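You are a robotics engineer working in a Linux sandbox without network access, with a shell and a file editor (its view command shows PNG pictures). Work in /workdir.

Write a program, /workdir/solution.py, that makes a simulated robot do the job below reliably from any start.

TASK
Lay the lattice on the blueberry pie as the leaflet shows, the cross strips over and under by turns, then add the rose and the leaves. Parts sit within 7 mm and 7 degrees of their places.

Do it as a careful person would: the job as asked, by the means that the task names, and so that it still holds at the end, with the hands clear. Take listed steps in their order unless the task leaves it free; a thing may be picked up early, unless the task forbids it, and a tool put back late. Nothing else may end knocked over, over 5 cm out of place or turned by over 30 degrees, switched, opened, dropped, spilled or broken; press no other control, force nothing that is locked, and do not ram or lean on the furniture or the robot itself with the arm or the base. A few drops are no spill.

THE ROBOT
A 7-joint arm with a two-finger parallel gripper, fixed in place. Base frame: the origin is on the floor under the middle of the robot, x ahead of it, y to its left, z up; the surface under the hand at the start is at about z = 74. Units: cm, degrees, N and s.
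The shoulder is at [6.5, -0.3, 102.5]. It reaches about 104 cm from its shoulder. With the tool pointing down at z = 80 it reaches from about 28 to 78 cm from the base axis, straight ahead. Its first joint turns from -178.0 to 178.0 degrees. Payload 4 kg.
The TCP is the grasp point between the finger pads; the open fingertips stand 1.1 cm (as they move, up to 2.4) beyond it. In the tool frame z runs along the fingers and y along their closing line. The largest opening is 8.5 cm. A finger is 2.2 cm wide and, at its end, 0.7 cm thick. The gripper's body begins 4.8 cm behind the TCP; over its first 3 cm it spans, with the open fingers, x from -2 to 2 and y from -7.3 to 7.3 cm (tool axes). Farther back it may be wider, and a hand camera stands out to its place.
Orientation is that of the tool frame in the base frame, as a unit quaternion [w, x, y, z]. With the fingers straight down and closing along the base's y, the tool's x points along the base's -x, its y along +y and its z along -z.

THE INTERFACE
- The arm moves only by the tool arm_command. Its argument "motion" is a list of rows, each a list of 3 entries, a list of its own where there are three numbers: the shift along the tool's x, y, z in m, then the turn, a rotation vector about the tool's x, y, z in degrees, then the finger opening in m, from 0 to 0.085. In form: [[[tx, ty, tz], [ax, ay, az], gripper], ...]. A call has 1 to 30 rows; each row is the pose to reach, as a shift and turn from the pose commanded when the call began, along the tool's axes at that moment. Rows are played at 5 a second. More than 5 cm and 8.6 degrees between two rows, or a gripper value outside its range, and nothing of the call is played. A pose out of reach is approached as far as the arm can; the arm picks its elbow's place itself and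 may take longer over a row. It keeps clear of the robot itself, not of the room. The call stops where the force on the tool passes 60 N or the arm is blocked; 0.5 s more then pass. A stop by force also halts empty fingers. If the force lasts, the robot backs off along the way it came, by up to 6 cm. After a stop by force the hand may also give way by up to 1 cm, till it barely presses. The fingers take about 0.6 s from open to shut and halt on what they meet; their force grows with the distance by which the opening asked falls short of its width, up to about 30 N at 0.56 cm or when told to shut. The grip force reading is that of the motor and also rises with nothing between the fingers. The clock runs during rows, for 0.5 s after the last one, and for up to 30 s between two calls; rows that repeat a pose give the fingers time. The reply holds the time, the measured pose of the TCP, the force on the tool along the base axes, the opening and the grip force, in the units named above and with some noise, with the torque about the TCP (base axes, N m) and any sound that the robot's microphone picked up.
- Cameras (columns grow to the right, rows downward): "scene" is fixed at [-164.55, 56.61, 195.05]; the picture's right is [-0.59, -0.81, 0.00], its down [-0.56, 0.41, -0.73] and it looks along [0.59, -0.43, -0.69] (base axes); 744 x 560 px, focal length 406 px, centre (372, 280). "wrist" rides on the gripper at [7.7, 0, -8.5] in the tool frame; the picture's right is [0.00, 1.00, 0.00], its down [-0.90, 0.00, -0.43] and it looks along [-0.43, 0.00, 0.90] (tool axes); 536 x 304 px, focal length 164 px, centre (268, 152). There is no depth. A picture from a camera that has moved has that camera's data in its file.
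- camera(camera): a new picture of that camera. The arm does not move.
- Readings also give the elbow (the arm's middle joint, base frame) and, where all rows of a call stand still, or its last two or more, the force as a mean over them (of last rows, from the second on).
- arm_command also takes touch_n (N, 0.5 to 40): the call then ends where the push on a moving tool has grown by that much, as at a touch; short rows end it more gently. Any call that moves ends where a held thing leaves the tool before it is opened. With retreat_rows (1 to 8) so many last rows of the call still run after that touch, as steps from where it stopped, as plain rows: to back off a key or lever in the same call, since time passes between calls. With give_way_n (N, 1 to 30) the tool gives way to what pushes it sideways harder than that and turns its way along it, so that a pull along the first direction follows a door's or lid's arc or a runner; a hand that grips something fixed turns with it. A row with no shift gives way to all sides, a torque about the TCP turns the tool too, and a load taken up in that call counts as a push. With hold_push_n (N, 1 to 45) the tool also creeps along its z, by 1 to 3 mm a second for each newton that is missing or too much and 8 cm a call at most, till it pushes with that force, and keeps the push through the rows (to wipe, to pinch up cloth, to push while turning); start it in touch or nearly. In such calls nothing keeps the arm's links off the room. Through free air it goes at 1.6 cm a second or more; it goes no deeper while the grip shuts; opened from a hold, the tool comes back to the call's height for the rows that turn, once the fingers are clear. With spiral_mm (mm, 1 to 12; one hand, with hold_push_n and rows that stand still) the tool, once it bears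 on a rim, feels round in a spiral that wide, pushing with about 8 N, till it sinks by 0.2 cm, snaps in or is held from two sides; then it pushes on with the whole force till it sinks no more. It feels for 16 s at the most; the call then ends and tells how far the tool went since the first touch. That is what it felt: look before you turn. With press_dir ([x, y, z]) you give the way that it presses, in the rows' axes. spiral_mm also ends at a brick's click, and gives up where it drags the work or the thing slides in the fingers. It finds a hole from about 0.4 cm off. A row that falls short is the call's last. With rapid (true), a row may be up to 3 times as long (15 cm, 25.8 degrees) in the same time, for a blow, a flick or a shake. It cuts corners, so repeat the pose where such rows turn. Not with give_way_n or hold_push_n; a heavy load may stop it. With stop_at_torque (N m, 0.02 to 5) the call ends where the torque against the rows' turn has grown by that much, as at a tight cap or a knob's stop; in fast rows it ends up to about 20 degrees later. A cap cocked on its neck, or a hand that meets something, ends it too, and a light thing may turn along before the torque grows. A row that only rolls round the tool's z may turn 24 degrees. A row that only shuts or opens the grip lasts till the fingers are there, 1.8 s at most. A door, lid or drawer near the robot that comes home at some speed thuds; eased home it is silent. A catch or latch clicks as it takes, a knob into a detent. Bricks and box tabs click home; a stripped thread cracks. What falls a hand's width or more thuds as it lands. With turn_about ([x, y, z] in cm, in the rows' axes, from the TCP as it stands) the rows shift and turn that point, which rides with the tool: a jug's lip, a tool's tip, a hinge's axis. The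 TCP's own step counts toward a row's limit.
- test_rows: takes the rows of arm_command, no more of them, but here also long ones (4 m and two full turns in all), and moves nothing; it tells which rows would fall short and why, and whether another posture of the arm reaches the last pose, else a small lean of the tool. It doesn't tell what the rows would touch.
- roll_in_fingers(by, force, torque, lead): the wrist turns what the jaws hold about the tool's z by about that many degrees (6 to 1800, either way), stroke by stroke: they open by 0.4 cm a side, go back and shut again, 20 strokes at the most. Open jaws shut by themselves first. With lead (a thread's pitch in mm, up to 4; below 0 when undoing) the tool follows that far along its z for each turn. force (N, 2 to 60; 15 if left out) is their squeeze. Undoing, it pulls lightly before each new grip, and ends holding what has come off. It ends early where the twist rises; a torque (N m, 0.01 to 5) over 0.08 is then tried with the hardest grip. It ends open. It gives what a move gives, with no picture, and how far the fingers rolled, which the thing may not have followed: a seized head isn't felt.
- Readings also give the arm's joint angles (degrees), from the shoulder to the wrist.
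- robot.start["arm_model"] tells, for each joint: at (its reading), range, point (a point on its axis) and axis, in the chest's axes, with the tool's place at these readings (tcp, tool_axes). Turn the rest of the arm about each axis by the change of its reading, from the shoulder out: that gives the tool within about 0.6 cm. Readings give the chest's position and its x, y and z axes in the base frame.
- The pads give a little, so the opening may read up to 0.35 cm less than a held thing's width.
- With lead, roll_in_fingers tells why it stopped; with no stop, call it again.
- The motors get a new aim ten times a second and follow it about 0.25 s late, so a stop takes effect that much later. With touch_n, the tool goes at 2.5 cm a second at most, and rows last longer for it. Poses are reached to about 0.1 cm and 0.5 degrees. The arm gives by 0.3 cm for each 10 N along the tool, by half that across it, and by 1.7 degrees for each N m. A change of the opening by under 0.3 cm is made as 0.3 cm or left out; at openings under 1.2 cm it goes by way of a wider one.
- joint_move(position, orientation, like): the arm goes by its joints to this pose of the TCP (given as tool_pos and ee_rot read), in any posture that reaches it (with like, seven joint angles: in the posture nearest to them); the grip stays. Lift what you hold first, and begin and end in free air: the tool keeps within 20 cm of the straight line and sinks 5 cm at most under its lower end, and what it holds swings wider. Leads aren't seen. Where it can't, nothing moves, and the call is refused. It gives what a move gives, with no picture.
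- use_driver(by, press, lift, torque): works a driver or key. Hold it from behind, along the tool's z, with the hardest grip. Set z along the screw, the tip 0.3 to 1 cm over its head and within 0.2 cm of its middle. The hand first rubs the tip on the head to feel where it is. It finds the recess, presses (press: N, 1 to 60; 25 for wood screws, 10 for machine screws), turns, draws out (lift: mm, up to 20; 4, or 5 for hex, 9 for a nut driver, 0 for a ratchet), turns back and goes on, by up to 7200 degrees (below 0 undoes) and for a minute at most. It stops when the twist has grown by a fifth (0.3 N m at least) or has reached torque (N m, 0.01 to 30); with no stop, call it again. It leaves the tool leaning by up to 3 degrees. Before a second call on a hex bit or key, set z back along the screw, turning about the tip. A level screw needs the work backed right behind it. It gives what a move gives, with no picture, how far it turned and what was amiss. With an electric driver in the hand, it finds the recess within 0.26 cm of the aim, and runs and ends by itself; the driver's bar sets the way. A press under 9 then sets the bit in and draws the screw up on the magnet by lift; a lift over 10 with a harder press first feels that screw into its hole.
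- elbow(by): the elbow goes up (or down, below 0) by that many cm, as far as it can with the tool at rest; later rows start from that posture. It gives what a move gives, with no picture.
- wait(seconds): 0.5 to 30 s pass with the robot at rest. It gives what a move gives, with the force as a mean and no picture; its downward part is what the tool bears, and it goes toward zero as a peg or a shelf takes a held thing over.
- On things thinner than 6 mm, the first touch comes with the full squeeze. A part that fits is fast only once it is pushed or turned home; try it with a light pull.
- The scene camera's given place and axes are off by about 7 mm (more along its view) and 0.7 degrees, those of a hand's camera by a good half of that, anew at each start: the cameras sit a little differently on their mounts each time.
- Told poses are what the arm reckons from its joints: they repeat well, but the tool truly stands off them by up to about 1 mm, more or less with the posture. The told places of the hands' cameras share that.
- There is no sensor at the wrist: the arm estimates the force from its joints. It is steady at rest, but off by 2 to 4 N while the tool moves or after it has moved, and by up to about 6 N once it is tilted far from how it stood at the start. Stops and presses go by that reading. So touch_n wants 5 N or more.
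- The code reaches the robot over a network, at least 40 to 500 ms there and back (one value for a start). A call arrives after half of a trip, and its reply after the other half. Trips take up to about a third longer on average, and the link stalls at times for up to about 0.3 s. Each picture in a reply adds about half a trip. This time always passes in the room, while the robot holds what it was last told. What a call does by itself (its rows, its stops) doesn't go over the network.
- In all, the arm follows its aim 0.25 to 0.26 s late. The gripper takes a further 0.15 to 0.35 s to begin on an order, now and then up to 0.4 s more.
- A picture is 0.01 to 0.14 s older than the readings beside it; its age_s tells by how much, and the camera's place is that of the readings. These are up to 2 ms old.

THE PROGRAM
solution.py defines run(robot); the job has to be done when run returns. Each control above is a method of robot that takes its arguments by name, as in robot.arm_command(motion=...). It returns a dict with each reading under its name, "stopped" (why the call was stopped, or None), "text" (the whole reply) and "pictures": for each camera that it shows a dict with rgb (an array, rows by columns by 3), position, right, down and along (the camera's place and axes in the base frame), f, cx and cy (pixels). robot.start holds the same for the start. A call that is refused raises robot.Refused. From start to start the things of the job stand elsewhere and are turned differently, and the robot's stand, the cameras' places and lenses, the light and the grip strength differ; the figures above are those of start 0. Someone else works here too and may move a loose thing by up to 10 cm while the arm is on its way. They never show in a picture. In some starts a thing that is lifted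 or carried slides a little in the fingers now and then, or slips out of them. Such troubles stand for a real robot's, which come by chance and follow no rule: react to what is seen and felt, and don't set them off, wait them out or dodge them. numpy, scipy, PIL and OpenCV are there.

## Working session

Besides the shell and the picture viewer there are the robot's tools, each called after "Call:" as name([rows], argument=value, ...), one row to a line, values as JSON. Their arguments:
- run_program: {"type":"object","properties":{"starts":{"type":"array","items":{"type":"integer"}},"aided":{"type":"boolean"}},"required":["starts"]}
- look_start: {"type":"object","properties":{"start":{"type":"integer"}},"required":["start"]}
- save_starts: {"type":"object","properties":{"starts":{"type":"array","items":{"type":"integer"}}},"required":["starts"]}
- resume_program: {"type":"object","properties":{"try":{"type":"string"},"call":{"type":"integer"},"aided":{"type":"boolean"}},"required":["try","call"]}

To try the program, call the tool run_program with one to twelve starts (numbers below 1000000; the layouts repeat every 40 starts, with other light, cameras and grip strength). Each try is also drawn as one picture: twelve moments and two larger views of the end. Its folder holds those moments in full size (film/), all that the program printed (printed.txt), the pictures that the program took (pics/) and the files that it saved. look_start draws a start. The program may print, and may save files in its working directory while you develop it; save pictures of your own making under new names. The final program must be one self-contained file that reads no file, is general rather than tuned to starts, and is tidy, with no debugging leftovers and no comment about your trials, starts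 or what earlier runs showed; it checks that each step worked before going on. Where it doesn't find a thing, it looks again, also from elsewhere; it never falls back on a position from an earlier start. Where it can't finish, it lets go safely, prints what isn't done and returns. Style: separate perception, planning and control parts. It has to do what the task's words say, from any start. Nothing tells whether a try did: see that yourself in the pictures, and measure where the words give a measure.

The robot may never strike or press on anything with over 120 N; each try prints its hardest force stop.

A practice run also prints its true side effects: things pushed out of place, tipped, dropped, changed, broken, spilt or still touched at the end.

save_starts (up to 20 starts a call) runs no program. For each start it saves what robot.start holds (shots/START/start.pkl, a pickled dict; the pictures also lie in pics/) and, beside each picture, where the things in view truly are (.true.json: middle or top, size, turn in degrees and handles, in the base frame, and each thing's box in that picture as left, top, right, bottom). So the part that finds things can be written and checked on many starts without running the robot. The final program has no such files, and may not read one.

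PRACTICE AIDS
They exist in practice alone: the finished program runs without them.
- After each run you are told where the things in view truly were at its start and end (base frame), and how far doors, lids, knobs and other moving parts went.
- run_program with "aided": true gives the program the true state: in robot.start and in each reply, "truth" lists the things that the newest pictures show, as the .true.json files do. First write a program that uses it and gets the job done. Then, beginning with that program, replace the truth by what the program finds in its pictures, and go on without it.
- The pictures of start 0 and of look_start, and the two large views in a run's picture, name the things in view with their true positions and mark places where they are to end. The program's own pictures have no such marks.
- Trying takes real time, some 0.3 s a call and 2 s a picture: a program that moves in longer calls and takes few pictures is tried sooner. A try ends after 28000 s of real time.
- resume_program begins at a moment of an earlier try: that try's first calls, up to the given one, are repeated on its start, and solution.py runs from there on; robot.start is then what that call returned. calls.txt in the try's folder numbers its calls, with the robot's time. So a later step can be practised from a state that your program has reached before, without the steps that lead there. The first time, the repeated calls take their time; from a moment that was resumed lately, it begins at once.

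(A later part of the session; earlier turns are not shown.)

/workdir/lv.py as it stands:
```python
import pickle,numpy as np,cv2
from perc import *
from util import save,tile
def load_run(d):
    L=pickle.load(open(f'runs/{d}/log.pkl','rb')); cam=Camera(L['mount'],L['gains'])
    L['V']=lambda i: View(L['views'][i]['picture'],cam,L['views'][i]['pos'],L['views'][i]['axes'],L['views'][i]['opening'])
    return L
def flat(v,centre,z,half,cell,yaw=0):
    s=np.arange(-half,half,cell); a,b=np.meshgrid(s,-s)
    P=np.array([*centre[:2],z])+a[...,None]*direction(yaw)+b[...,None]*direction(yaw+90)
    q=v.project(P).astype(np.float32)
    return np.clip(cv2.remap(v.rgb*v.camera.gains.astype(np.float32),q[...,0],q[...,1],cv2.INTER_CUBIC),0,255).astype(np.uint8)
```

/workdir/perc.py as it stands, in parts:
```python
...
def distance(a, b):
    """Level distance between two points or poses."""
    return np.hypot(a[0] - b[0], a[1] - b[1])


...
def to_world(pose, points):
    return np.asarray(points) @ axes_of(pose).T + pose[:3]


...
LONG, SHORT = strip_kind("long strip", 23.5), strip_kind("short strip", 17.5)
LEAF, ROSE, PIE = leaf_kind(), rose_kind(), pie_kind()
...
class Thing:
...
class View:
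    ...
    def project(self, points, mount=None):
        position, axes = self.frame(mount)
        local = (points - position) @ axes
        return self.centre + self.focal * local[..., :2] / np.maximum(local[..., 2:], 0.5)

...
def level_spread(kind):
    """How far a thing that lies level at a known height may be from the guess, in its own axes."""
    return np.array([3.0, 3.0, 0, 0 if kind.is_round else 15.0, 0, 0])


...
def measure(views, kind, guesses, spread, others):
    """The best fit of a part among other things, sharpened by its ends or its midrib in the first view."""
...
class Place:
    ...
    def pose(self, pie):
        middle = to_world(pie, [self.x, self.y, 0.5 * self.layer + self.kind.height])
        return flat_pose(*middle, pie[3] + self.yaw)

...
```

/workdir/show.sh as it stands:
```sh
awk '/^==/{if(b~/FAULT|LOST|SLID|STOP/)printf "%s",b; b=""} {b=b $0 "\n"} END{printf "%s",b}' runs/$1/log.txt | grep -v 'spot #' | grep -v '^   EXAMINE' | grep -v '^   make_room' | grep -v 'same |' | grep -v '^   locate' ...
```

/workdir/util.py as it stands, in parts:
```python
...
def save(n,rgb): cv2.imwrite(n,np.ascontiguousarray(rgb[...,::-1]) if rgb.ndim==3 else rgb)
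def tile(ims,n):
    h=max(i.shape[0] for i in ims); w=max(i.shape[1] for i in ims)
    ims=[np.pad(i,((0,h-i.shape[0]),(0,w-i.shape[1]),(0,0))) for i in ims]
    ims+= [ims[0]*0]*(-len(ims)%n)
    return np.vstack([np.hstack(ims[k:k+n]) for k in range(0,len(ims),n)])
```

```bash
cd /workdir && for s in 0 3 9 18; do echo "#### $s"; sh show.sh 018_start$s; done
```

```text
#### 0
== cross strip long strip 0 -4.4 call 64 t 99.3
grasp tilt 0 depth 0.80 open 3.8 pinch 2.11
FAULT drop 0.42 at [-13.81 -0.35 5.50]
hand #23 LOST | exp true 2.47 -4.53 -2.88 0.0 t0 f0.0
SEARCH [35.00 51.17 79.80 134.99 0.00]
examine #26,27 [42.46 38.05 78.83 71.72 -5.42] sup 1.00/245 true 0.04 0.07 0.11 0.3 t14
SHOVE [0.95 -0.31 -0.00] at [-5.73 0.00 1.59] open 3.80 depth 0.80 from [-14.55 -0.40 0.03]
examine #30,31 [43.47 37.72 78.61 72.64 -4.14] sup 0.99/263 true 0.06 0.09 0.04 0.4 t11
grasp tilt -4 depth 0.42 open 2.7 pinch 2.11
hand #32 LOST | exp true 0.22 0.01 -4.65 0.4 t0 f0.1
examine #34,35 [43.58 37.74 78.58 73.17 0.51] sup 1.00/264 true 0.04 0.09 0.02 -0.2 t0
grasp tilt 1 depth 0.46 open 3.0 pinch 2.11
DONE true 0.02 -0.02 0.00 0.0 t0
== leaf leaf 4.4 0.0 call 221 t 295.9
grasp tilt -18 depth 0.80 open 4.0 pinch 2.31
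SOUND ['thud']
FAULT drop 0.32 at [21.31 -7.07 6.70]
hand #69 LOST | exp true 8.65 -0.04 -2.81 0.0 t0 f0.0
SEARCH [28.77 51.17 80.80 134.99 0.00]
examine #72,73 [21.45 68.42 74.86 134.33 0.00] sup 1.00/112 true 0.02 0.05 -0.06 1.7 t0
grasp tilt 0 depth 0.49 open 2.9 pinch 2.33
hand #75 SLID [-0.03 -0.08 0.00 3.00 0.00] | exp true -0.02 -0.12 -0.08 3.2 t0 f1.0
DONE true 0.07 0.03 0.00 0.0 t0
== leaf leaf -4.4 -6.6 call 255 t 337.8
grasp tilt -3 depth 0.80 open 4.0 pinch 2.31
hand #78 LOST | exp true 0.04 -0.16 -8.16 -0.3 t25 f0.0
examine #80,81 [22.69 70.61 75.23 131.89 0.00] sup 1.00/112 true 0.13 0.01 0.02 0.1 t25
grasp tilt -3 depth 0.80 open 4.0 pinch 2.31
hand #82 LOST | exp true 0.03 -0.67 -8.15 -1.9 t27 f0.0
examine #84,85 [22.35 70.08 75.13 130.38 0.00] sup 1.00/112 true 0.19 0.04 0.17 -0.4 t27
grasp tilt 0 depth 0.75 open 4.0 pinch 2.31
hand #86 LOST | exp true -0.01 -1.12 -7.86 -0.4 t90 f0.1
SEARCH [22.35 70.08 75.13 130.38 0.00]
examine #89,90 [23.84 68.01 72.17 118.82 0.00] sup 0.39/112 true 2.34 1.38 3.58 11.2 t90
examine #91,92 [22.94 68.95 75.88 159.70 0.00] sup 0.42/74 true 1.50 0.07 -0.13 -29.7 t90
examine #93,94 [23.22 68.98 75.41 160.28 0.00] sup 0.33/112 true 1.76 0.19 0.34 -30.3 t90
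examine #95,96 [60.95 7.47 77.16 145.06 0.00] sup 0.46/112 true 6.16 -23.06 -1.66 -14.1 t0
examine #97,98 [65.83 2.26 77.80 125.11 0.00] sup 0.47/112 true 52.75 0.72 3.00 9.9 t0
examine #100,101 [20.42 69.76 75.75 138.98 0.00] sup 0.36/112 true -1.05 -0.43 0.00 -9.0 t90
examine #102,103 [2.76 92.58 75.59 120.27 0.00] sup 0.42/112 true -57.29 -3.78 5.21 14.7 t0
Leaving out a leaf: the arm is held up on its way.
== leaf leaf 4.4 6.6 call 353 t 467.4
grasp tilt 0 depth 0.80 open 4.0 pinch 2.31
DONE true 0.01 0.00 0.00 -0.3 t0
review []
Not done: leaf at (-4.4, -6.6)
#### 3
== bottom strip long strip 0.0 0 call 8 t 21.9
grasp tilt 0 depth 0.80 open 3.8 pinch 2.11
FAULT drop 0.51 at [10.42 1.66 4.97]
hand #7 LOST | exp true 4.15 -10.39 -2.80 -0.3 t0 f0.1
SEARCH [46.56 11.52 79.30 179.95 0.00]
examine #10,11 [32.71 -47.51 77.75 89.84 0.37] sup 0.00/232 true 26.94 -8.61 -2.08 89.2 t0
examine #13,14 [44.99 21.94 79.31 0.31 -0.02] sup 1.00/165 true -0.09 -0.04 -0.01 -0.3 t0
grasp tilt -0 depth 0.43 open 3.8 pinch 2.11
DONE true 0.06 -0.08 0.00 0.0 t0
== cross strip short strip 0 8.8 call 131 t 239.1
grasp tilt 0 depth 0.80 open 3.8 pinch 2.11
FAULT drop 0.91 at [-1.31 8.53 5.49]
hand #44 LOST | exp true 3.71 0.19 -2.96 -8.0 t0 f0.1
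examine #46,47 [38.06 10.33 79.91 82.05 0.51] sup 1.00/94 true -0.03 0.05 -0.11 -0.0 t0
grasp tilt 1 depth 0.53 open 3.0 pinch 2.11
DONE true -0.12 -0.04 0.00 0.0 t0
== rose rose 0 0 call 189 t 326.9
grasp tilt 6 depth 1.15 open 4.6 pinch 2.90
FAULT drop 0.35 at [-8.12 12.08 6.26]
hand #60 LOST | exp true 14.17 4.41 -8.31 0.0 t0 f0.1
SEARCH [46.56 11.52 81.20 89.95 0.00]
examine #71,72 [34.27 3.33 75.37 0.00 0.00] sup 0.71/90 true -0.07 0.07 0.03 0.0 t0
examine #73,74 [34.14 3.32 75.16 0.00 0.00] sup 0.67/90 true 0.06 0.08 0.24 0.0 t0
grasp tilt 0 depth 0.84 open 3.5 pinch 2.90
DONE true -0.02 -0.14 0.00 0.0 t0
== leaf leaf 4.4 0.0 call 257 t 434.6
grasp tilt 0 depth 0.80 open 4.0 pinch 2.31
SOUND ['thud']
FAULT drop 0.43 at [20.10 -5.92 6.51]
hand #84 LOST | exp true 8.81 -0.03 -2.92 1.1 t0 f0.1
SEARCH [46.57 15.92 80.80 89.95 0.00]
examine #87,88 [52.57 31.43 74.62 89.74 0.00] sup 1.00/112 true 0.07 0.07 0.18 0.3 t8
grasp tilt 0 depth 0.54 open 4.0 pinch 2.31
DONE true 0.08 0.07 0.00 0.0 t0
== leaf leaf 4.4 -6.6 call 304 t 508.1
grasp tilt 0 depth 0.80 open 4.0 pinch 2.31
FAULT drop 0.51 at [-17.05 -8.96 6.45]
hand #98 LOST | exp true 5.51 -3.73 -2.78 56.5 t0 f0.1
SEARCH [53.17 15.91 80.80 33.64 0.00]
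examine #101,102 [55.49 -5.48 74.40 155.56 0.00] sup 1.00/112 true -0.02 0.01 0.10 0.4 t0
grasp tilt 0 depth 0.32 open 4.0 pinch 2.31
DONE true 0.10 -0.08 0.00 0.4 t0
== leaf leaf 4.4 6.6 call 351 t 582.8
grasp tilt 0 depth 0.80 open 4.0 pinch 2.31
DONE true -0.12 -0.06 0.00 1.7 t0
review []
The lattice, the rose and the leaves are in place.
#### 9
== top strip long strip 4.4 0 call 134 t 229.6
grasp tilt 0 depth 0.80 open 3.8 pinch 2.11
FAULT drop 0.29 at [23.27 3.37 5.93]
hand #43 LOST | exp true -1.94 4.33 -3.33 89.8 t0 f0.1
SEARCH [51.51 20.86 80.30 180.30 0.00]
examine #46,47 [47.96 39.68 75.52 1.89 0.16] sup 1.00/264 true 0.04 0.02 -0.02 0.1 t0
grasp tilt 0 depth 0.80 open 3.8 pinch 2.11
DONE true -0.09 -0.04 0.00 -0.3 t0
== rose rose 0 0 call 167 t 282.6
grasp tilt 0 depth 1.15 open 4.6 pinch 2.90
SOUND ['thud']
FAULT drop 0.20 at [-5.94 14.04 6.29]
hand #53 LOST | exp true ? f0.0
SEARCH [51.54 16.46 81.20 90.30 0.00]
examine #63,64 [41.58 8.82 80.94 0.00 0.00] sup 0.26/90 true -4.08 1.58 -5.54 0.0 t0
examine #65,66 [37.59 10.35 75.35 0.00 0.00] sup 0.57/90 true -0.09 0.05 0.05 0.0 t0
examine #68,69 [36.48 72.07 76.36 0.00 0.00] sup 0.44/90 true ?
examine #73,74 [43.41 -32.65 77.52 0.00 0.00] sup 0.49/90 true ?
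examine #81,82 [37.48 10.37 75.23 0.00 0.00] sup 0.68/90 true 0.02 0.03 0.17 0.0 t0
grasp tilt 0 depth 1.15 open 4.6 pinch 2.90
DONE true 0.04 -0.16 0.00 0.0 t0
== leaf leaf -4.4 -6.6 call 279 t 469.8
grasp tilt 0 depth 0.80 open 4.0 pinch 2.31
FAULT drop 0.94 at [-2.72 -6.87 6.49]
hand #96 LOST | exp true 0.76 -1.64 -3.05 7.5 t16 f0.1
SEARCH [58.16 12.10 80.80 -33.39 0.00]
examine #99,100 [58.44 13.99 80.31 155.46 0.00] sup 0.80/112 true -0.09 0.06 0.29 -1.5 t16
Leaving out a leaf: the fingers cannot get at the leaf.
== leaf leaf 4.4 -6.6 call 301 t 500.3
grasp tilt 0 depth 0.80 open 4.0 pinch 2.31
SOUND ['thud']
FAULT drop 0.61 at [-12.38 -7.56 6.48]
hand #104 LOST | exp true 5.37 -3.78 -2.85 56.2 t0 f0.0
SEARCH [58.11 20.90 80.80 33.99 0.00]
examine #114,115 [42.21 71.50 70.82 98.50 0.00] sup 0.28/106 true -51.32 -1.72 9.98 -8.5 t0
examine #116,117 [35.68 72.62 73.16 142.23 0.00] sup 0.44/95 true -44.12 31.11 7.64 -52.2 t0
examine #118,119 [36.01 72.19 76.33 162.64 0.00] sup 0.65/63 true -30.06 44.23 4.47 -72.6 t0
examine #120,121 [36.41 72.47 78.91 165.83 0.00] sup 0.68/80 true -27.23 46.21 1.89 -75.8 t0
grasp tilt -45 depth 0.80 open 4.0 pinch 2.39
hand #122 LOST | exp true -27.14 46.27 -2.89 -75.9 t0 f0.0
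examine #124,125 [36.26 72.42 77.23 167.66 0.00] sup 0.62/56 true -25.88 46.98 3.57 -77.7 t0
SEARCH [36.41 72.47 78.91 165.83 0.00]
examine #128,129 [36.27 72.51 78.01 169.74 0.00] sup 0.67/64 true -24.16 47.97 2.79 -79.7 t0
examine #130,131 [36.23 72.41 77.72 171.14 0.00] sup 0.61/62 true -23.01 48.44 3.08 -81.1 t0
examine #132,133 [41.21 72.42 77.96 187.22 0.00] sup 0.61/69 true -3.76 52.30 2.84 82.8 t0
examine #134,135 [40.69 72.42 77.12 201.10 0.00] sup 0.69/61 true 8.43 51.86 3.68 68.9 t0
examine #136,137 [41.18 72.41 78.18 182.43 0.00] sup 0.59/91 true -8.13 51.80 2.62 87.6 t0
examine #138,139 [63.01 68.11 77.29 195.91 0.00] sup 0.45/112 true 23.98 42.15 3.51 74.1 t0
examine #140,141 [62.90 68.08 75.42 199.01 0.00] sup 0.61/56 true 26.12 40.80 5.38 71.0 t0
examine #143,144 [35.57 72.18 77.60 107.86 0.00] sup 0.43/112 true -53.60 0.54 3.20 -17.9 t0
examine #145,146 [35.84 71.94 75.53 132.91 0.00] sup 0.47/112 true -47.97 23.21 5.27 -42.9 t0
examine #147,148 [36.17 72.47 77.87 164.07 0.00] sup 0.63/90 true -28.86 45.29 2.93 -74.1 t0
examine #149,150 [41.41 72.39 77.94 7.76 0.00] sup 0.72/79 true 3.05 -52.28 2.86 82.2 t0
examine #151,152 [40.87 72.39 76.87 19.04 0.00] sup 0.57/60 true -6.72 -52.05 3.93 71.0 t0
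examine #153,154 [41.16 72.43 78.01 1.74 0.00] sup 0.64/88 true 8.78 -51.73 2.79 88.3 t0
examine #156,157 [41.30 71.92 78.08 56.40 0.00] sup 0.49/87 true -36.76 -36.67 2.72 33.6 t0
examine #158,159 [41.14 72.35 77.84 16.21 0.00] sup 0.60/112 true -4.38 -52.20 2.96 73.8 t0
examine #160,161 [41.11 72.42 78.04 -1.66 0.00] sup 0.65/82 true 11.88 -51.10 2.76 -88.3 t0
examine #164,165 [60.53 66.50 66.64 34.85 0.00] sup 0.80/56 true -33.42 -32.18 14.16 55.1 t0
examine #166,167 [61.24 67.93 74.97 -1.79 0.00] sup 0.33/112 true -8.27 -47.21 5.83 -88.2 t0
examine #169,170 [33.95 72.82 77.98 140.13 0.00] sup 0.22/94 true -46.69 28.52 2.82 -50.1 t0
examine #171,172 [61.30 65.80 65.72 60.19 0.00] sup 0.77/56 true -43.74 -13.77 15.08 29.8 t0
examine #173,174 [62.06 68.84 60.36 42.28 0.00] sup 0.38/112 true -39.99 -28.29 20.44 47.7 t0
examine #175,176 [62.95 68.43 59.75 41.83 0.00] sup 0.43/112 true -40.16 -27.71 21.05 48.2 t0
examine #178,179 [35.32 71.01 82.71 148.69 0.00] sup 0.48/81 true -39.81 34.31 -1.91 -58.7 t0
examine #180,181 [42.20 71.53 71.23 102.79 0.00] sup 0.31/107 true -51.34 2.11 9.57 -12.8 t0
examine #184,185 [59.09 4.10 74.47 167.77 0.00] sup 1.00/112 true -0.01 -0.00 0.03 0.2 t0
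Leaving out a leaf: the fingers cannot get at the leaf.
== leaf leaf -4.4 6.6 call 482 t 792.7
grasp tilt 0 depth 0.80 open 4.0 pinch 2.31
FAULT drop 0.58 at [-15.40 0.09 6.50]
hand #189 LOST | exp true -5.59 3.69 -2.94 56.0 t0 f0.0
SEARCH [44.96 12.03 80.80 213.99 0.00]
examine #192,193 [51.55 0.98 78.55 160.65 0.00] sup 1.00/112 true -0.04 -0.03 0.05 0.3 t0
grasp tilt 0 depth 0.44 open 2.9 pinch 2.33
DONE true 0.04 0.13 0.00 0.0 t0
== leaf leaf 4.4 6.6 call 516 t 843.5
grasp tilt 0 depth 0.80 open 4.0 pinch 2.31
DONE true 0.05 -0.05 0.00 0.4 t0
review []
Not done: leaf at (-4.4, -6.6), leaf at (4.4, -6.6)
#### 18
== bottom strip short strip 8.8 0 call 37 t 78.1
grasp tilt 0 depth 0.80 open 3.8 pinch 2.11
FAULT drop 0.60 at [19.19 -0.02 4.86]
hand #15 LOST | exp true 2.38 -10.36 -6.67 -0.0 t0 f0.2
SEARCH [29.15 43.73 79.30 224.87 0.00]
examine #18,19 [21.89 51.14 75.49 45.11 0.79] sup 0.99/217 true -0.02 -0.03 0.01 -0.1 t0
grasp tilt 1 depth 0.80 open 3.0 pinch 2.11
DONE true 0.06 -0.01 0.00 -0.9 t0
== cross strip long strip 0 -4.4 call 85 t 153.7
grasp tilt 0 depth 0.80 open 3.8 pinch 2.11
FAULT drop 0.58 at [11.74 -1.31 5.45]
hand #29 LOST | exp true 2.45 -4.49 -2.78 -0.2 t0 f0.1
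SEARCH [38.47 40.60 79.80 134.87 0.00]
examine #32,33 [28.35 47.31 79.78 104.80 12.72] sup 0.99/178 true -0.07 -0.04 0.21 0.2 t23
examine #34,35 [28.39 47.23 79.67 104.75 12.53] sup 1.00/157 true -0.01 -0.03 0.33 0.3 t23
grasp tilt 13 depth 0.54 open 3.8 pinch 2.11
DONE true 0.12 0.12 0.00 0.1 t0
== rose rose 0 0 call 192 t 327.7
grasp tilt 0 depth 1.15 open 4.6 pinch 2.90
FAULT drop 0.75 at [-0.53 4.16 6.11]
hand #61 LOST | exp true 4.14 -0.02 -2.57 0.0 t0 f0.1
SEARCH [35.35 37.50 81.20 134.87 0.00]
examine #64,65 [32.81 34.11 81.08 0.00 0.00] sup 1.00/90 true -0.01 0.09 0.12 0.0 t0
grasp tilt 0 depth 1.15 open 4.6 pinch 2.90
DONE true -0.03 -0.04 0.00 0.0 t0
== leaf leaf -4.4 -6.6 call 253 t 419.6
grasp tilt 0 depth 0.80 open 4.0 pinch 2.31
FAULT drop 0.80 at [1.06 -8.02 6.39]
hand #79 LOST | exp true 1.88 -5.37 -3.38 28.1 t0 f0.1
SEARCH [43.14 39.03 80.80 11.18 0.00]
examine #82,83 [40.27 43.89 80.36 37.92 0.00] sup 1.00/112 true 0.03 -0.01 -0.06 1.1 t0
Leaving out a leaf: the fingers cannot get at the leaf.
== leaf leaf 4.4 6.6 call 303 t 501.0
grasp tilt 0 depth 0.80 open 4.0 pinch 2.31
DONE true -0.02 0.06 0.00 1.8 t0
review []
Not done: leaf at (-4.4, -6.6)
```

```bash
cd /workdir && cat > t25.py <<'E'
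from lv import *
from t2 import draw
K={k.name:k for k in (LONG,SHORT,LEAF,ROSE,PIE)}
ims=[]
for d,i in (('018_start9',120),('018_start9',149),('018_start9',164),('018_start9',99),('018_start9',184),('018_start9',81),('018_start19',39),('018_start7',84)):
    L=load_run(d); e=[e for e in L['events'] if e[1][0]==i][0]
    v=L['V'](i); im=np.clip(v.rgb,0,255).astype(np.uint8).copy()
    for q in v.project(to_world(e[3],np.vstack([r.points for r in K[e[2]].rims])[::3])): cv2.circle(im,tuple(int(round(a)) for a in q),0,(255,0,0),-1)
    ims.append(im)
save('v/fp.png',tile(ims,2))
E
python3 t25.py
```

```text
(no output)
```

View /workdir/v/fp.png

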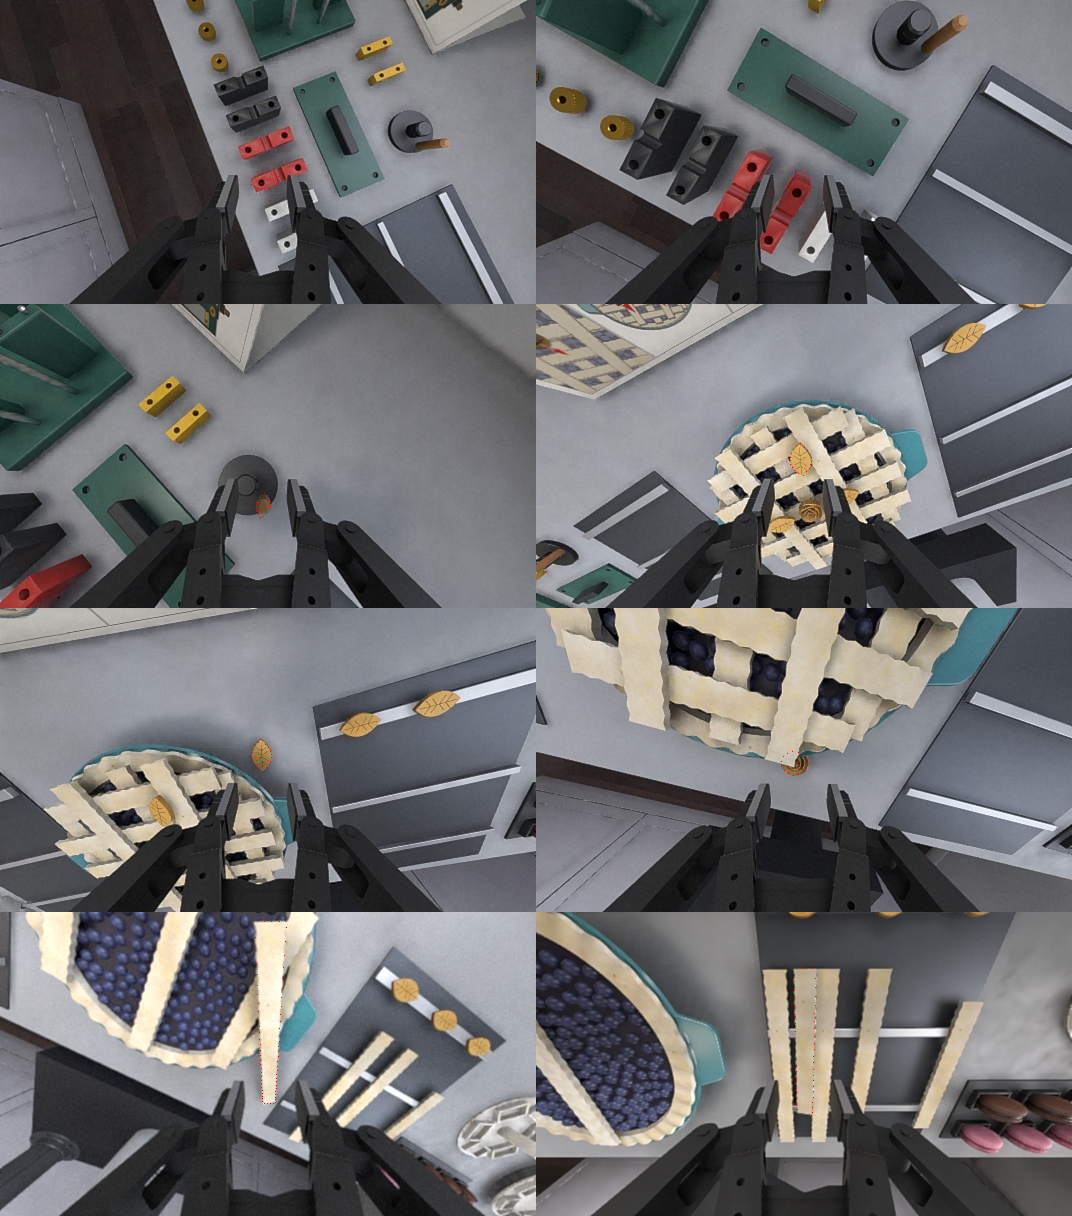

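```bash
cd /workdir && grep -h 'stock' runs/01[4-8]_*/log.txt | sed 's/.*stock //' | python3 -c "
import sys,collections
print(collections.Counter(tuple(sorted(collections.Counter(l.strip()[i:i+2] for i in range(0,len(l.strip()),2)).items())) for l in sys.stdin))"
cat > t26.py <<'E'
from lv import *
import glob,sys
from scipy.optimize import brentq
K={k.name:k for k in (LONG,SHORT,LEAF,ROSE,PIE)}
def truth(L,i,kind,pose):
    T=[t for t in L['views'][i]['truth'] or [] if kind.name.split()[0] in t['name'] and 'leaflet' not in t['name']]
    if not T: return None
    t=min(T,key=lambda t:np.linalg.norm(np.array(t['centre'])-pose[:3]))
    if distance(t['centre'],pose)>2: return None
    tilt=min(t['tilt'],180-t['tilt']); ext=t['foot_top_z'][1]-t['foot_top_z'][0]
    ps=np.linspace(0,tilt,60); rs=np.degrees(np.arccos(np.clip(np.cos(np.radians(tilt))/np.cos(np.radians(ps)),0,1)))
    e=kind.length*np.sin(np.radians(ps))+kind.width*np.sin(np.radians(rs))*np.cos(np.radians(ps))+kind.height*np.cos(np.radians(tilt))
    k=np.argmin(abs(e-ext)); return t,ps[k],rs[k],sum(t['foot_top_z'])/2+kind.height/2*np.cos(np.radians(tilt))
def cases(pats):
    for d in sorted(sum([glob.glob('runs/'+p) for p in pats],[])):
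        L=load_run(d[5:])
        for e in L['events']:
            if e[0]!='examine': continue
            kind=K[e[2]]; tr=truth(L,e[1][0],kind,e[3])
            if tr: yield d[5:],L,e,kind,tr
if __name__=='__main__':
  for d,L,e,kind,(t,p,r,z) in cases(['015_*','018_*']):
    if kind is ROSE or t['tilt']==90: continue
    views=[L['V'](i) for i in e[1]]; others=[Thing(K[n],q) for n,q in e[5]]
    f=measure(views,kind,e[4],level_spread(kind)+[0,0,2,0,8,12],others)
    print(d[9:],e[1][0],kind.name[:2],'true p%.0f r%.0f'%(p,r),'| fit p%.1f r%.1f dz%.2f sup%.2f/%d'%(f.pose[4],f.pose[5],f.pose[2]-z,f.support,f.in_sight),'| old p%.1f dz%.2f'%(e[3][4],e[3][2]-z))
E
python3 t26.py
```

```text
Counter({(('le', 6), ('lo', 6), ('ro', 1), ('sh', 4)): 43})
0 18 sh true p0 r0 | fit p0.6 r4.6 dz-0.01 sup0.94/200 | old p0.3 dz0.07
18 7 lo true p0 r0 | fit p0.0 r1.8 dz0.03 sup0.99/303 | old p-0.1 dz0.04
18 12 lo true p0 r0 | fit p-0.4 r-4.8 dz0.03 sup1.00/255 | old p-0.4 dz0.09
18 19 sh true p0 r0 | fit p0.2 r-5.2 dz-0.05 sup1.00/145 | old p0.1 dz0.03
18 29 sh true p1 r27 | fit p1.8 r-25.5 dz-0.04 sup1.00/154 | old p2.7 dz-0.39
18 31 sh true p1 r27 | fit p0.2 r-12.7 dz-0.27 sup0.94/188 | old p1.8 dz-0.41
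19 9 lo true p0 r0 | fit p-0.6 r3.9 dz0.06 sup1.00/257 | old p-0.7 dz0.18
19 22 sh true p0 r21 | fit p0.1 r13.7 dz0.04 sup1.00/157 | old p2.0 dz-0.33
19 24 sh true p0 r21 | fit p-0.5 r12.3 dz-0.04 sup1.00/213 | old p-0.0 dz0.05
3 21 lo true p0 r0 | fit p0.4 r12.6 dz-0.04 sup0.98/148 | old p0.6 dz0.17
3 48 sh true p16 r7 | fit p-11.2 r1.4 dz0.44 sup0.74/168 | old p-11.3 dz0.71
3 50 sh true p16 r7 | fit p-14.9 r9.8 dz0.07 sup0.88/235 | old p-15.0 dz0.25
3 64 lo true p0 r0 | fit p0.4 r3.7 dz-0.06 sup1.00/319 | old p0.2 dz-0.01
7 23 lo true p0 r0 | fit p0.3 r-4.2 dz0.12 sup1.00/164 | old p0.1 dz0.21
7 27 lo true p0 r0 | fit p0.8 r-3.1 dz0.15 sup1.00/169 | old p0.7 dz0.25
7 39 lo true p0 r0 | fit p0.5 r5.6 dz0.06 sup1.00/171 | old p0.4 dz0.18
7 52 sh true p4 r1 | fit p4.7 r-6.1 dz-0.04 sup0.98/149 | old p4.5 dz0.04
9 7 lo true p0 r0 | fit p0.2 r2.6 dz0.01 sup1.00/307 | old p0.0 dz0.04
9 17 sh true p0 r17 | fit p0.6 r13.1 dz-0.02 sup1.00/149 | old p0.2 dz-0.03
0 26 lo true p6 r12 | fit p-5.7 r1.7 dz-0.11 sup0.99/245 | old p-5.4 dz-0.11
0 30 lo true p5 r10 | fit p-4.5 r6.4 dz0.04 sup0.99/258 | old p-4.1 dz-0.03
0 34 lo true p0 r0 | fit p0.7 r-3.9 dz-0.07 sup0.99/291 | old p0.5 dz-0.02
0 72 le true p0 r0 | fit p3.6 r1.7 dz0.01 sup1.00/112 | old p0.0 dz0.06
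0 80 le true p2 r25 | fit p-0.2 r-5.2 dz0.00 sup1.00/112 | old p0.0 dz0.00
0 84 le true p2 r27 | fit p-1.8 r-13.3 dz-0.11 sup1.00/112 | old p0.0 dz-0.14
16 14 sh true p0 r14 | fit p0.2 r15.4 dz0.10 sup1.00/142 | old p1.4 dz-0.11
16 18 sh true p0 r0 | fit p0.5 r-4.8 dz0.01 sup1.00/252 | old p0.1 dz0.07
16 31 lo true p0 r0 | fit p-0.5 r-5.5 dz0.08 sup0.99/200 | old p0.1 dz0.26
16 33 lo true p0 r0 | fit p0.3 r4.6 dz-0.01 sup1.00/206 | old p-0.2 dz0.07
16 43 lo true p8 r10 | fit p8.3 r-6.4 dz0.03 sup1.00/283 | old p8.2 dz0.03
16 45 lo true p8 r10 | fit p8.2 r-7.6 dz-0.01 sup1.00/276 | old p7.5 dz0.05
16 49 lo true p8 r10 | fit p8.2 r-9.0 dz0.02 sup1.00/278 | old p7.6 dz0.08
16 53 lo true p8 r9 | fit p8.1 r-8.4 dz-0.02 sup1.00/279 | old p7.5 dz0.04
16 57 lo true p17 r21 | fit p17.6 r-9.3 dz-0.12 sup0.99/288 | old p16.4 dz-0.11
16 61 lo true p17 r20 | fit p17.0 r-9.4 dz-0.04 sup1.00/287 | old p16.1 dz0.01
16 65 lo true p16 r21 | fit p16.9 r-9.3 dz-0.05 sup1.00/288 | old p16.1 dz0.00
16 69 lo true p1 r2 | fit p-0.6 r-2.9 dz-0.02 sup1.00/331 | old p-0.6 dz-0.01
16 73 lo true p1 r2 | fit p-0.8 r-1.5 dz-0.07 sup1.00/311 | old p-1.0 dz-0.05
16 77 lo true p1 r2 | fit p-0.7 r-2.7 dz-0.08 sup1.00/319 | old p-0.9 dz-0.05
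18 18 sh true p0 r0 | fit p0.9 r1.9 dz-0.03 sup0.99/246 | old p0.8 dz-0.01
18 32 lo true p12 r20 | fit p12.8 r10.7 dz-0.00 sup1.00/157 | old p12.7 dz-0.20
18 34 lo true p12 r20 | fit p12.5 r2.9 dz-0.28 sup1.00/196 | old p12.5 dz-0.31
18 82 le true p0 r0 | fit p0.7 r0.6 dz0.06 sup1.00/112 | old p0.0 dz0.06
19 10 lo true p0 r0 | fit p-0.1 r0.7 dz0.03 sup1.00/160 | old p-0.0 dz0.02
19 24 sh true p0 r0 | fit p0.4 r-6.5 dz-0.05 sup1.00/168 | old p0.0 dz0.03
19 33 lo true p22 r15 | fit p-20.3 r16.7 dz0.40 sup0.97/158 | old p-21.9 dz0.35
19 35 lo true p22 r15 | fit p-21.2 r12.6 dz-0.03 sup1.00/179 | old p-21.4 dz0.14
19 39 lo true p20 r15 | fit p-19.8 r11.8 dz-0.04 sup1.00/201 | old p-20.3 dz0.10
19 43 lo true p19 r15 | fit p-18.9 r11.2 dz0.03 sup0.99/200 | old p-19.3 dz0.16
19 46 lo true p19 r15 | fit p-18.8 r10.6 dz0.05 sup0.99/195 | old p-19.1 dz0.18
19 49 lo true p19 r15 | fit p-18.5 r11.5 dz-0.04 sup0.99/195 | old p-18.9 dz0.09
19 53 lo true p16 r15 | fit p-16.2 r10.4 dz0.01 sup1.00/189 | old p-16.7 dz0.13
19 57 lo true p21 r12 | fit p-21.1 r10.6 dz0.07 sup0.99/194 | old p-21.5 dz0.17
19 61 lo true p21 r9 | fit p-21.0 r8.7 dz0.06 sup1.00/178 | old p-21.3 dz0.15
19 64 lo true p21 r9 | fit p-20.8 r8.2 dz0.03 sup0.99/176 | old p-21.2 dz0.12
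3 13 lo true p0 r0 | fit p0.1 r-0.7 dz-0.00 sup1.00/164 | old p-0.0 dz0.01
3 46 sh true p0 r0 | fit p0.8 r9.5 dz-0.10 sup0.98/133 | old p0.5 dz0.11
3 87 le true p4 r7 | fit p-10.0 r4.2 dz-0.04 sup1.00/112 | old p0.0 dz-0.18
3 101 le true p0 r0 | fit p2.0 r4.2 dz-0.08 sup1.00/112 | old p0.0 dz-0.10
6 58 le true p0 r0 | fit p-2.9 r4.9 dz0.03 sup1.00/112 | old p0.0 dz-0.01
6 72 le true p0 r0 | fit p-5.3 r6.2 dz0.02 sup1.00/112 | old p0.0 dz-0.04
7 47 lo true p0 r0 | fit p0.2 r-1.2 dz0.03 sup0.94/315 | old p0.2 dz0.03
7 59 lo true p0 r0 | fit p0.1 r1.0 dz0.07 sup1.00/295 | old p-0.0 dz0.08
7 63 lo true p0 r0 | fit p0.3 r1.8 dz0.03 sup1.00/306 | old p0.1 dz0.04
7 66 lo true p0 r0 | fit p0.3 r2.0 dz0.01 sup1.00/306 | old p0.2 dz0.03
7 70 lo true p0 r0 | fit p0.1 r0.6 dz0.04 sup1.00/282 | old p0.1 dz0.05
7 80 sh true p0 r14 | fit p0.4 r-15.3 dz0.03 sup1.00/137 | old p8.5 dz-0.76
7 84 sh true p0 r14 | fit p0.2 r-13.8 dz-0.01 sup1.00/133 | old p2.9 dz-0.32
7 88 sh true p0 r14 | fit p0.3 r-15.9 dz-0.05 sup1.00/139 | old p9.5 dz-0.92
7 92 sh true p0 r1 | fit p0.6 r-3.6 dz-0.01 sup1.00/131 | old p3.1 dz-0.31
7 96 sh true p0 r1 | fit p0.9 r-2.5 dz-0.07 sup1.00/124 | old p3.7 dz-0.37
7 100 sh true p0 r1 | fit p0.1 r-4.3 dz0.03 sup1.00/248 | old p-0.3 dz0.09
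7 107 sh true p0 r0 | fit p0.9 r8.0 dz0.02 sup0.95/200 | old p0.2 dz0.14
9 46 lo true p0 r0 | fit p0.3 r2.4 dz-0.01 sup1.00/298 | old p0.2 dz0.02
9 99 le true p9 r13 | fit p10.6 r18.8 dz0.06 sup1.00/112 | old p0.0 dz-0.28
9 184 le true p0 r0 | fit p4.2 r3.4 dz0.03 sup1.00/112 | old p0.0 dz-0.03
9 192 le true p0 r0 | fit p2.1 r-4.3 dz-0.01 sup1.00/112 | old p0.0 dz-0.05
```

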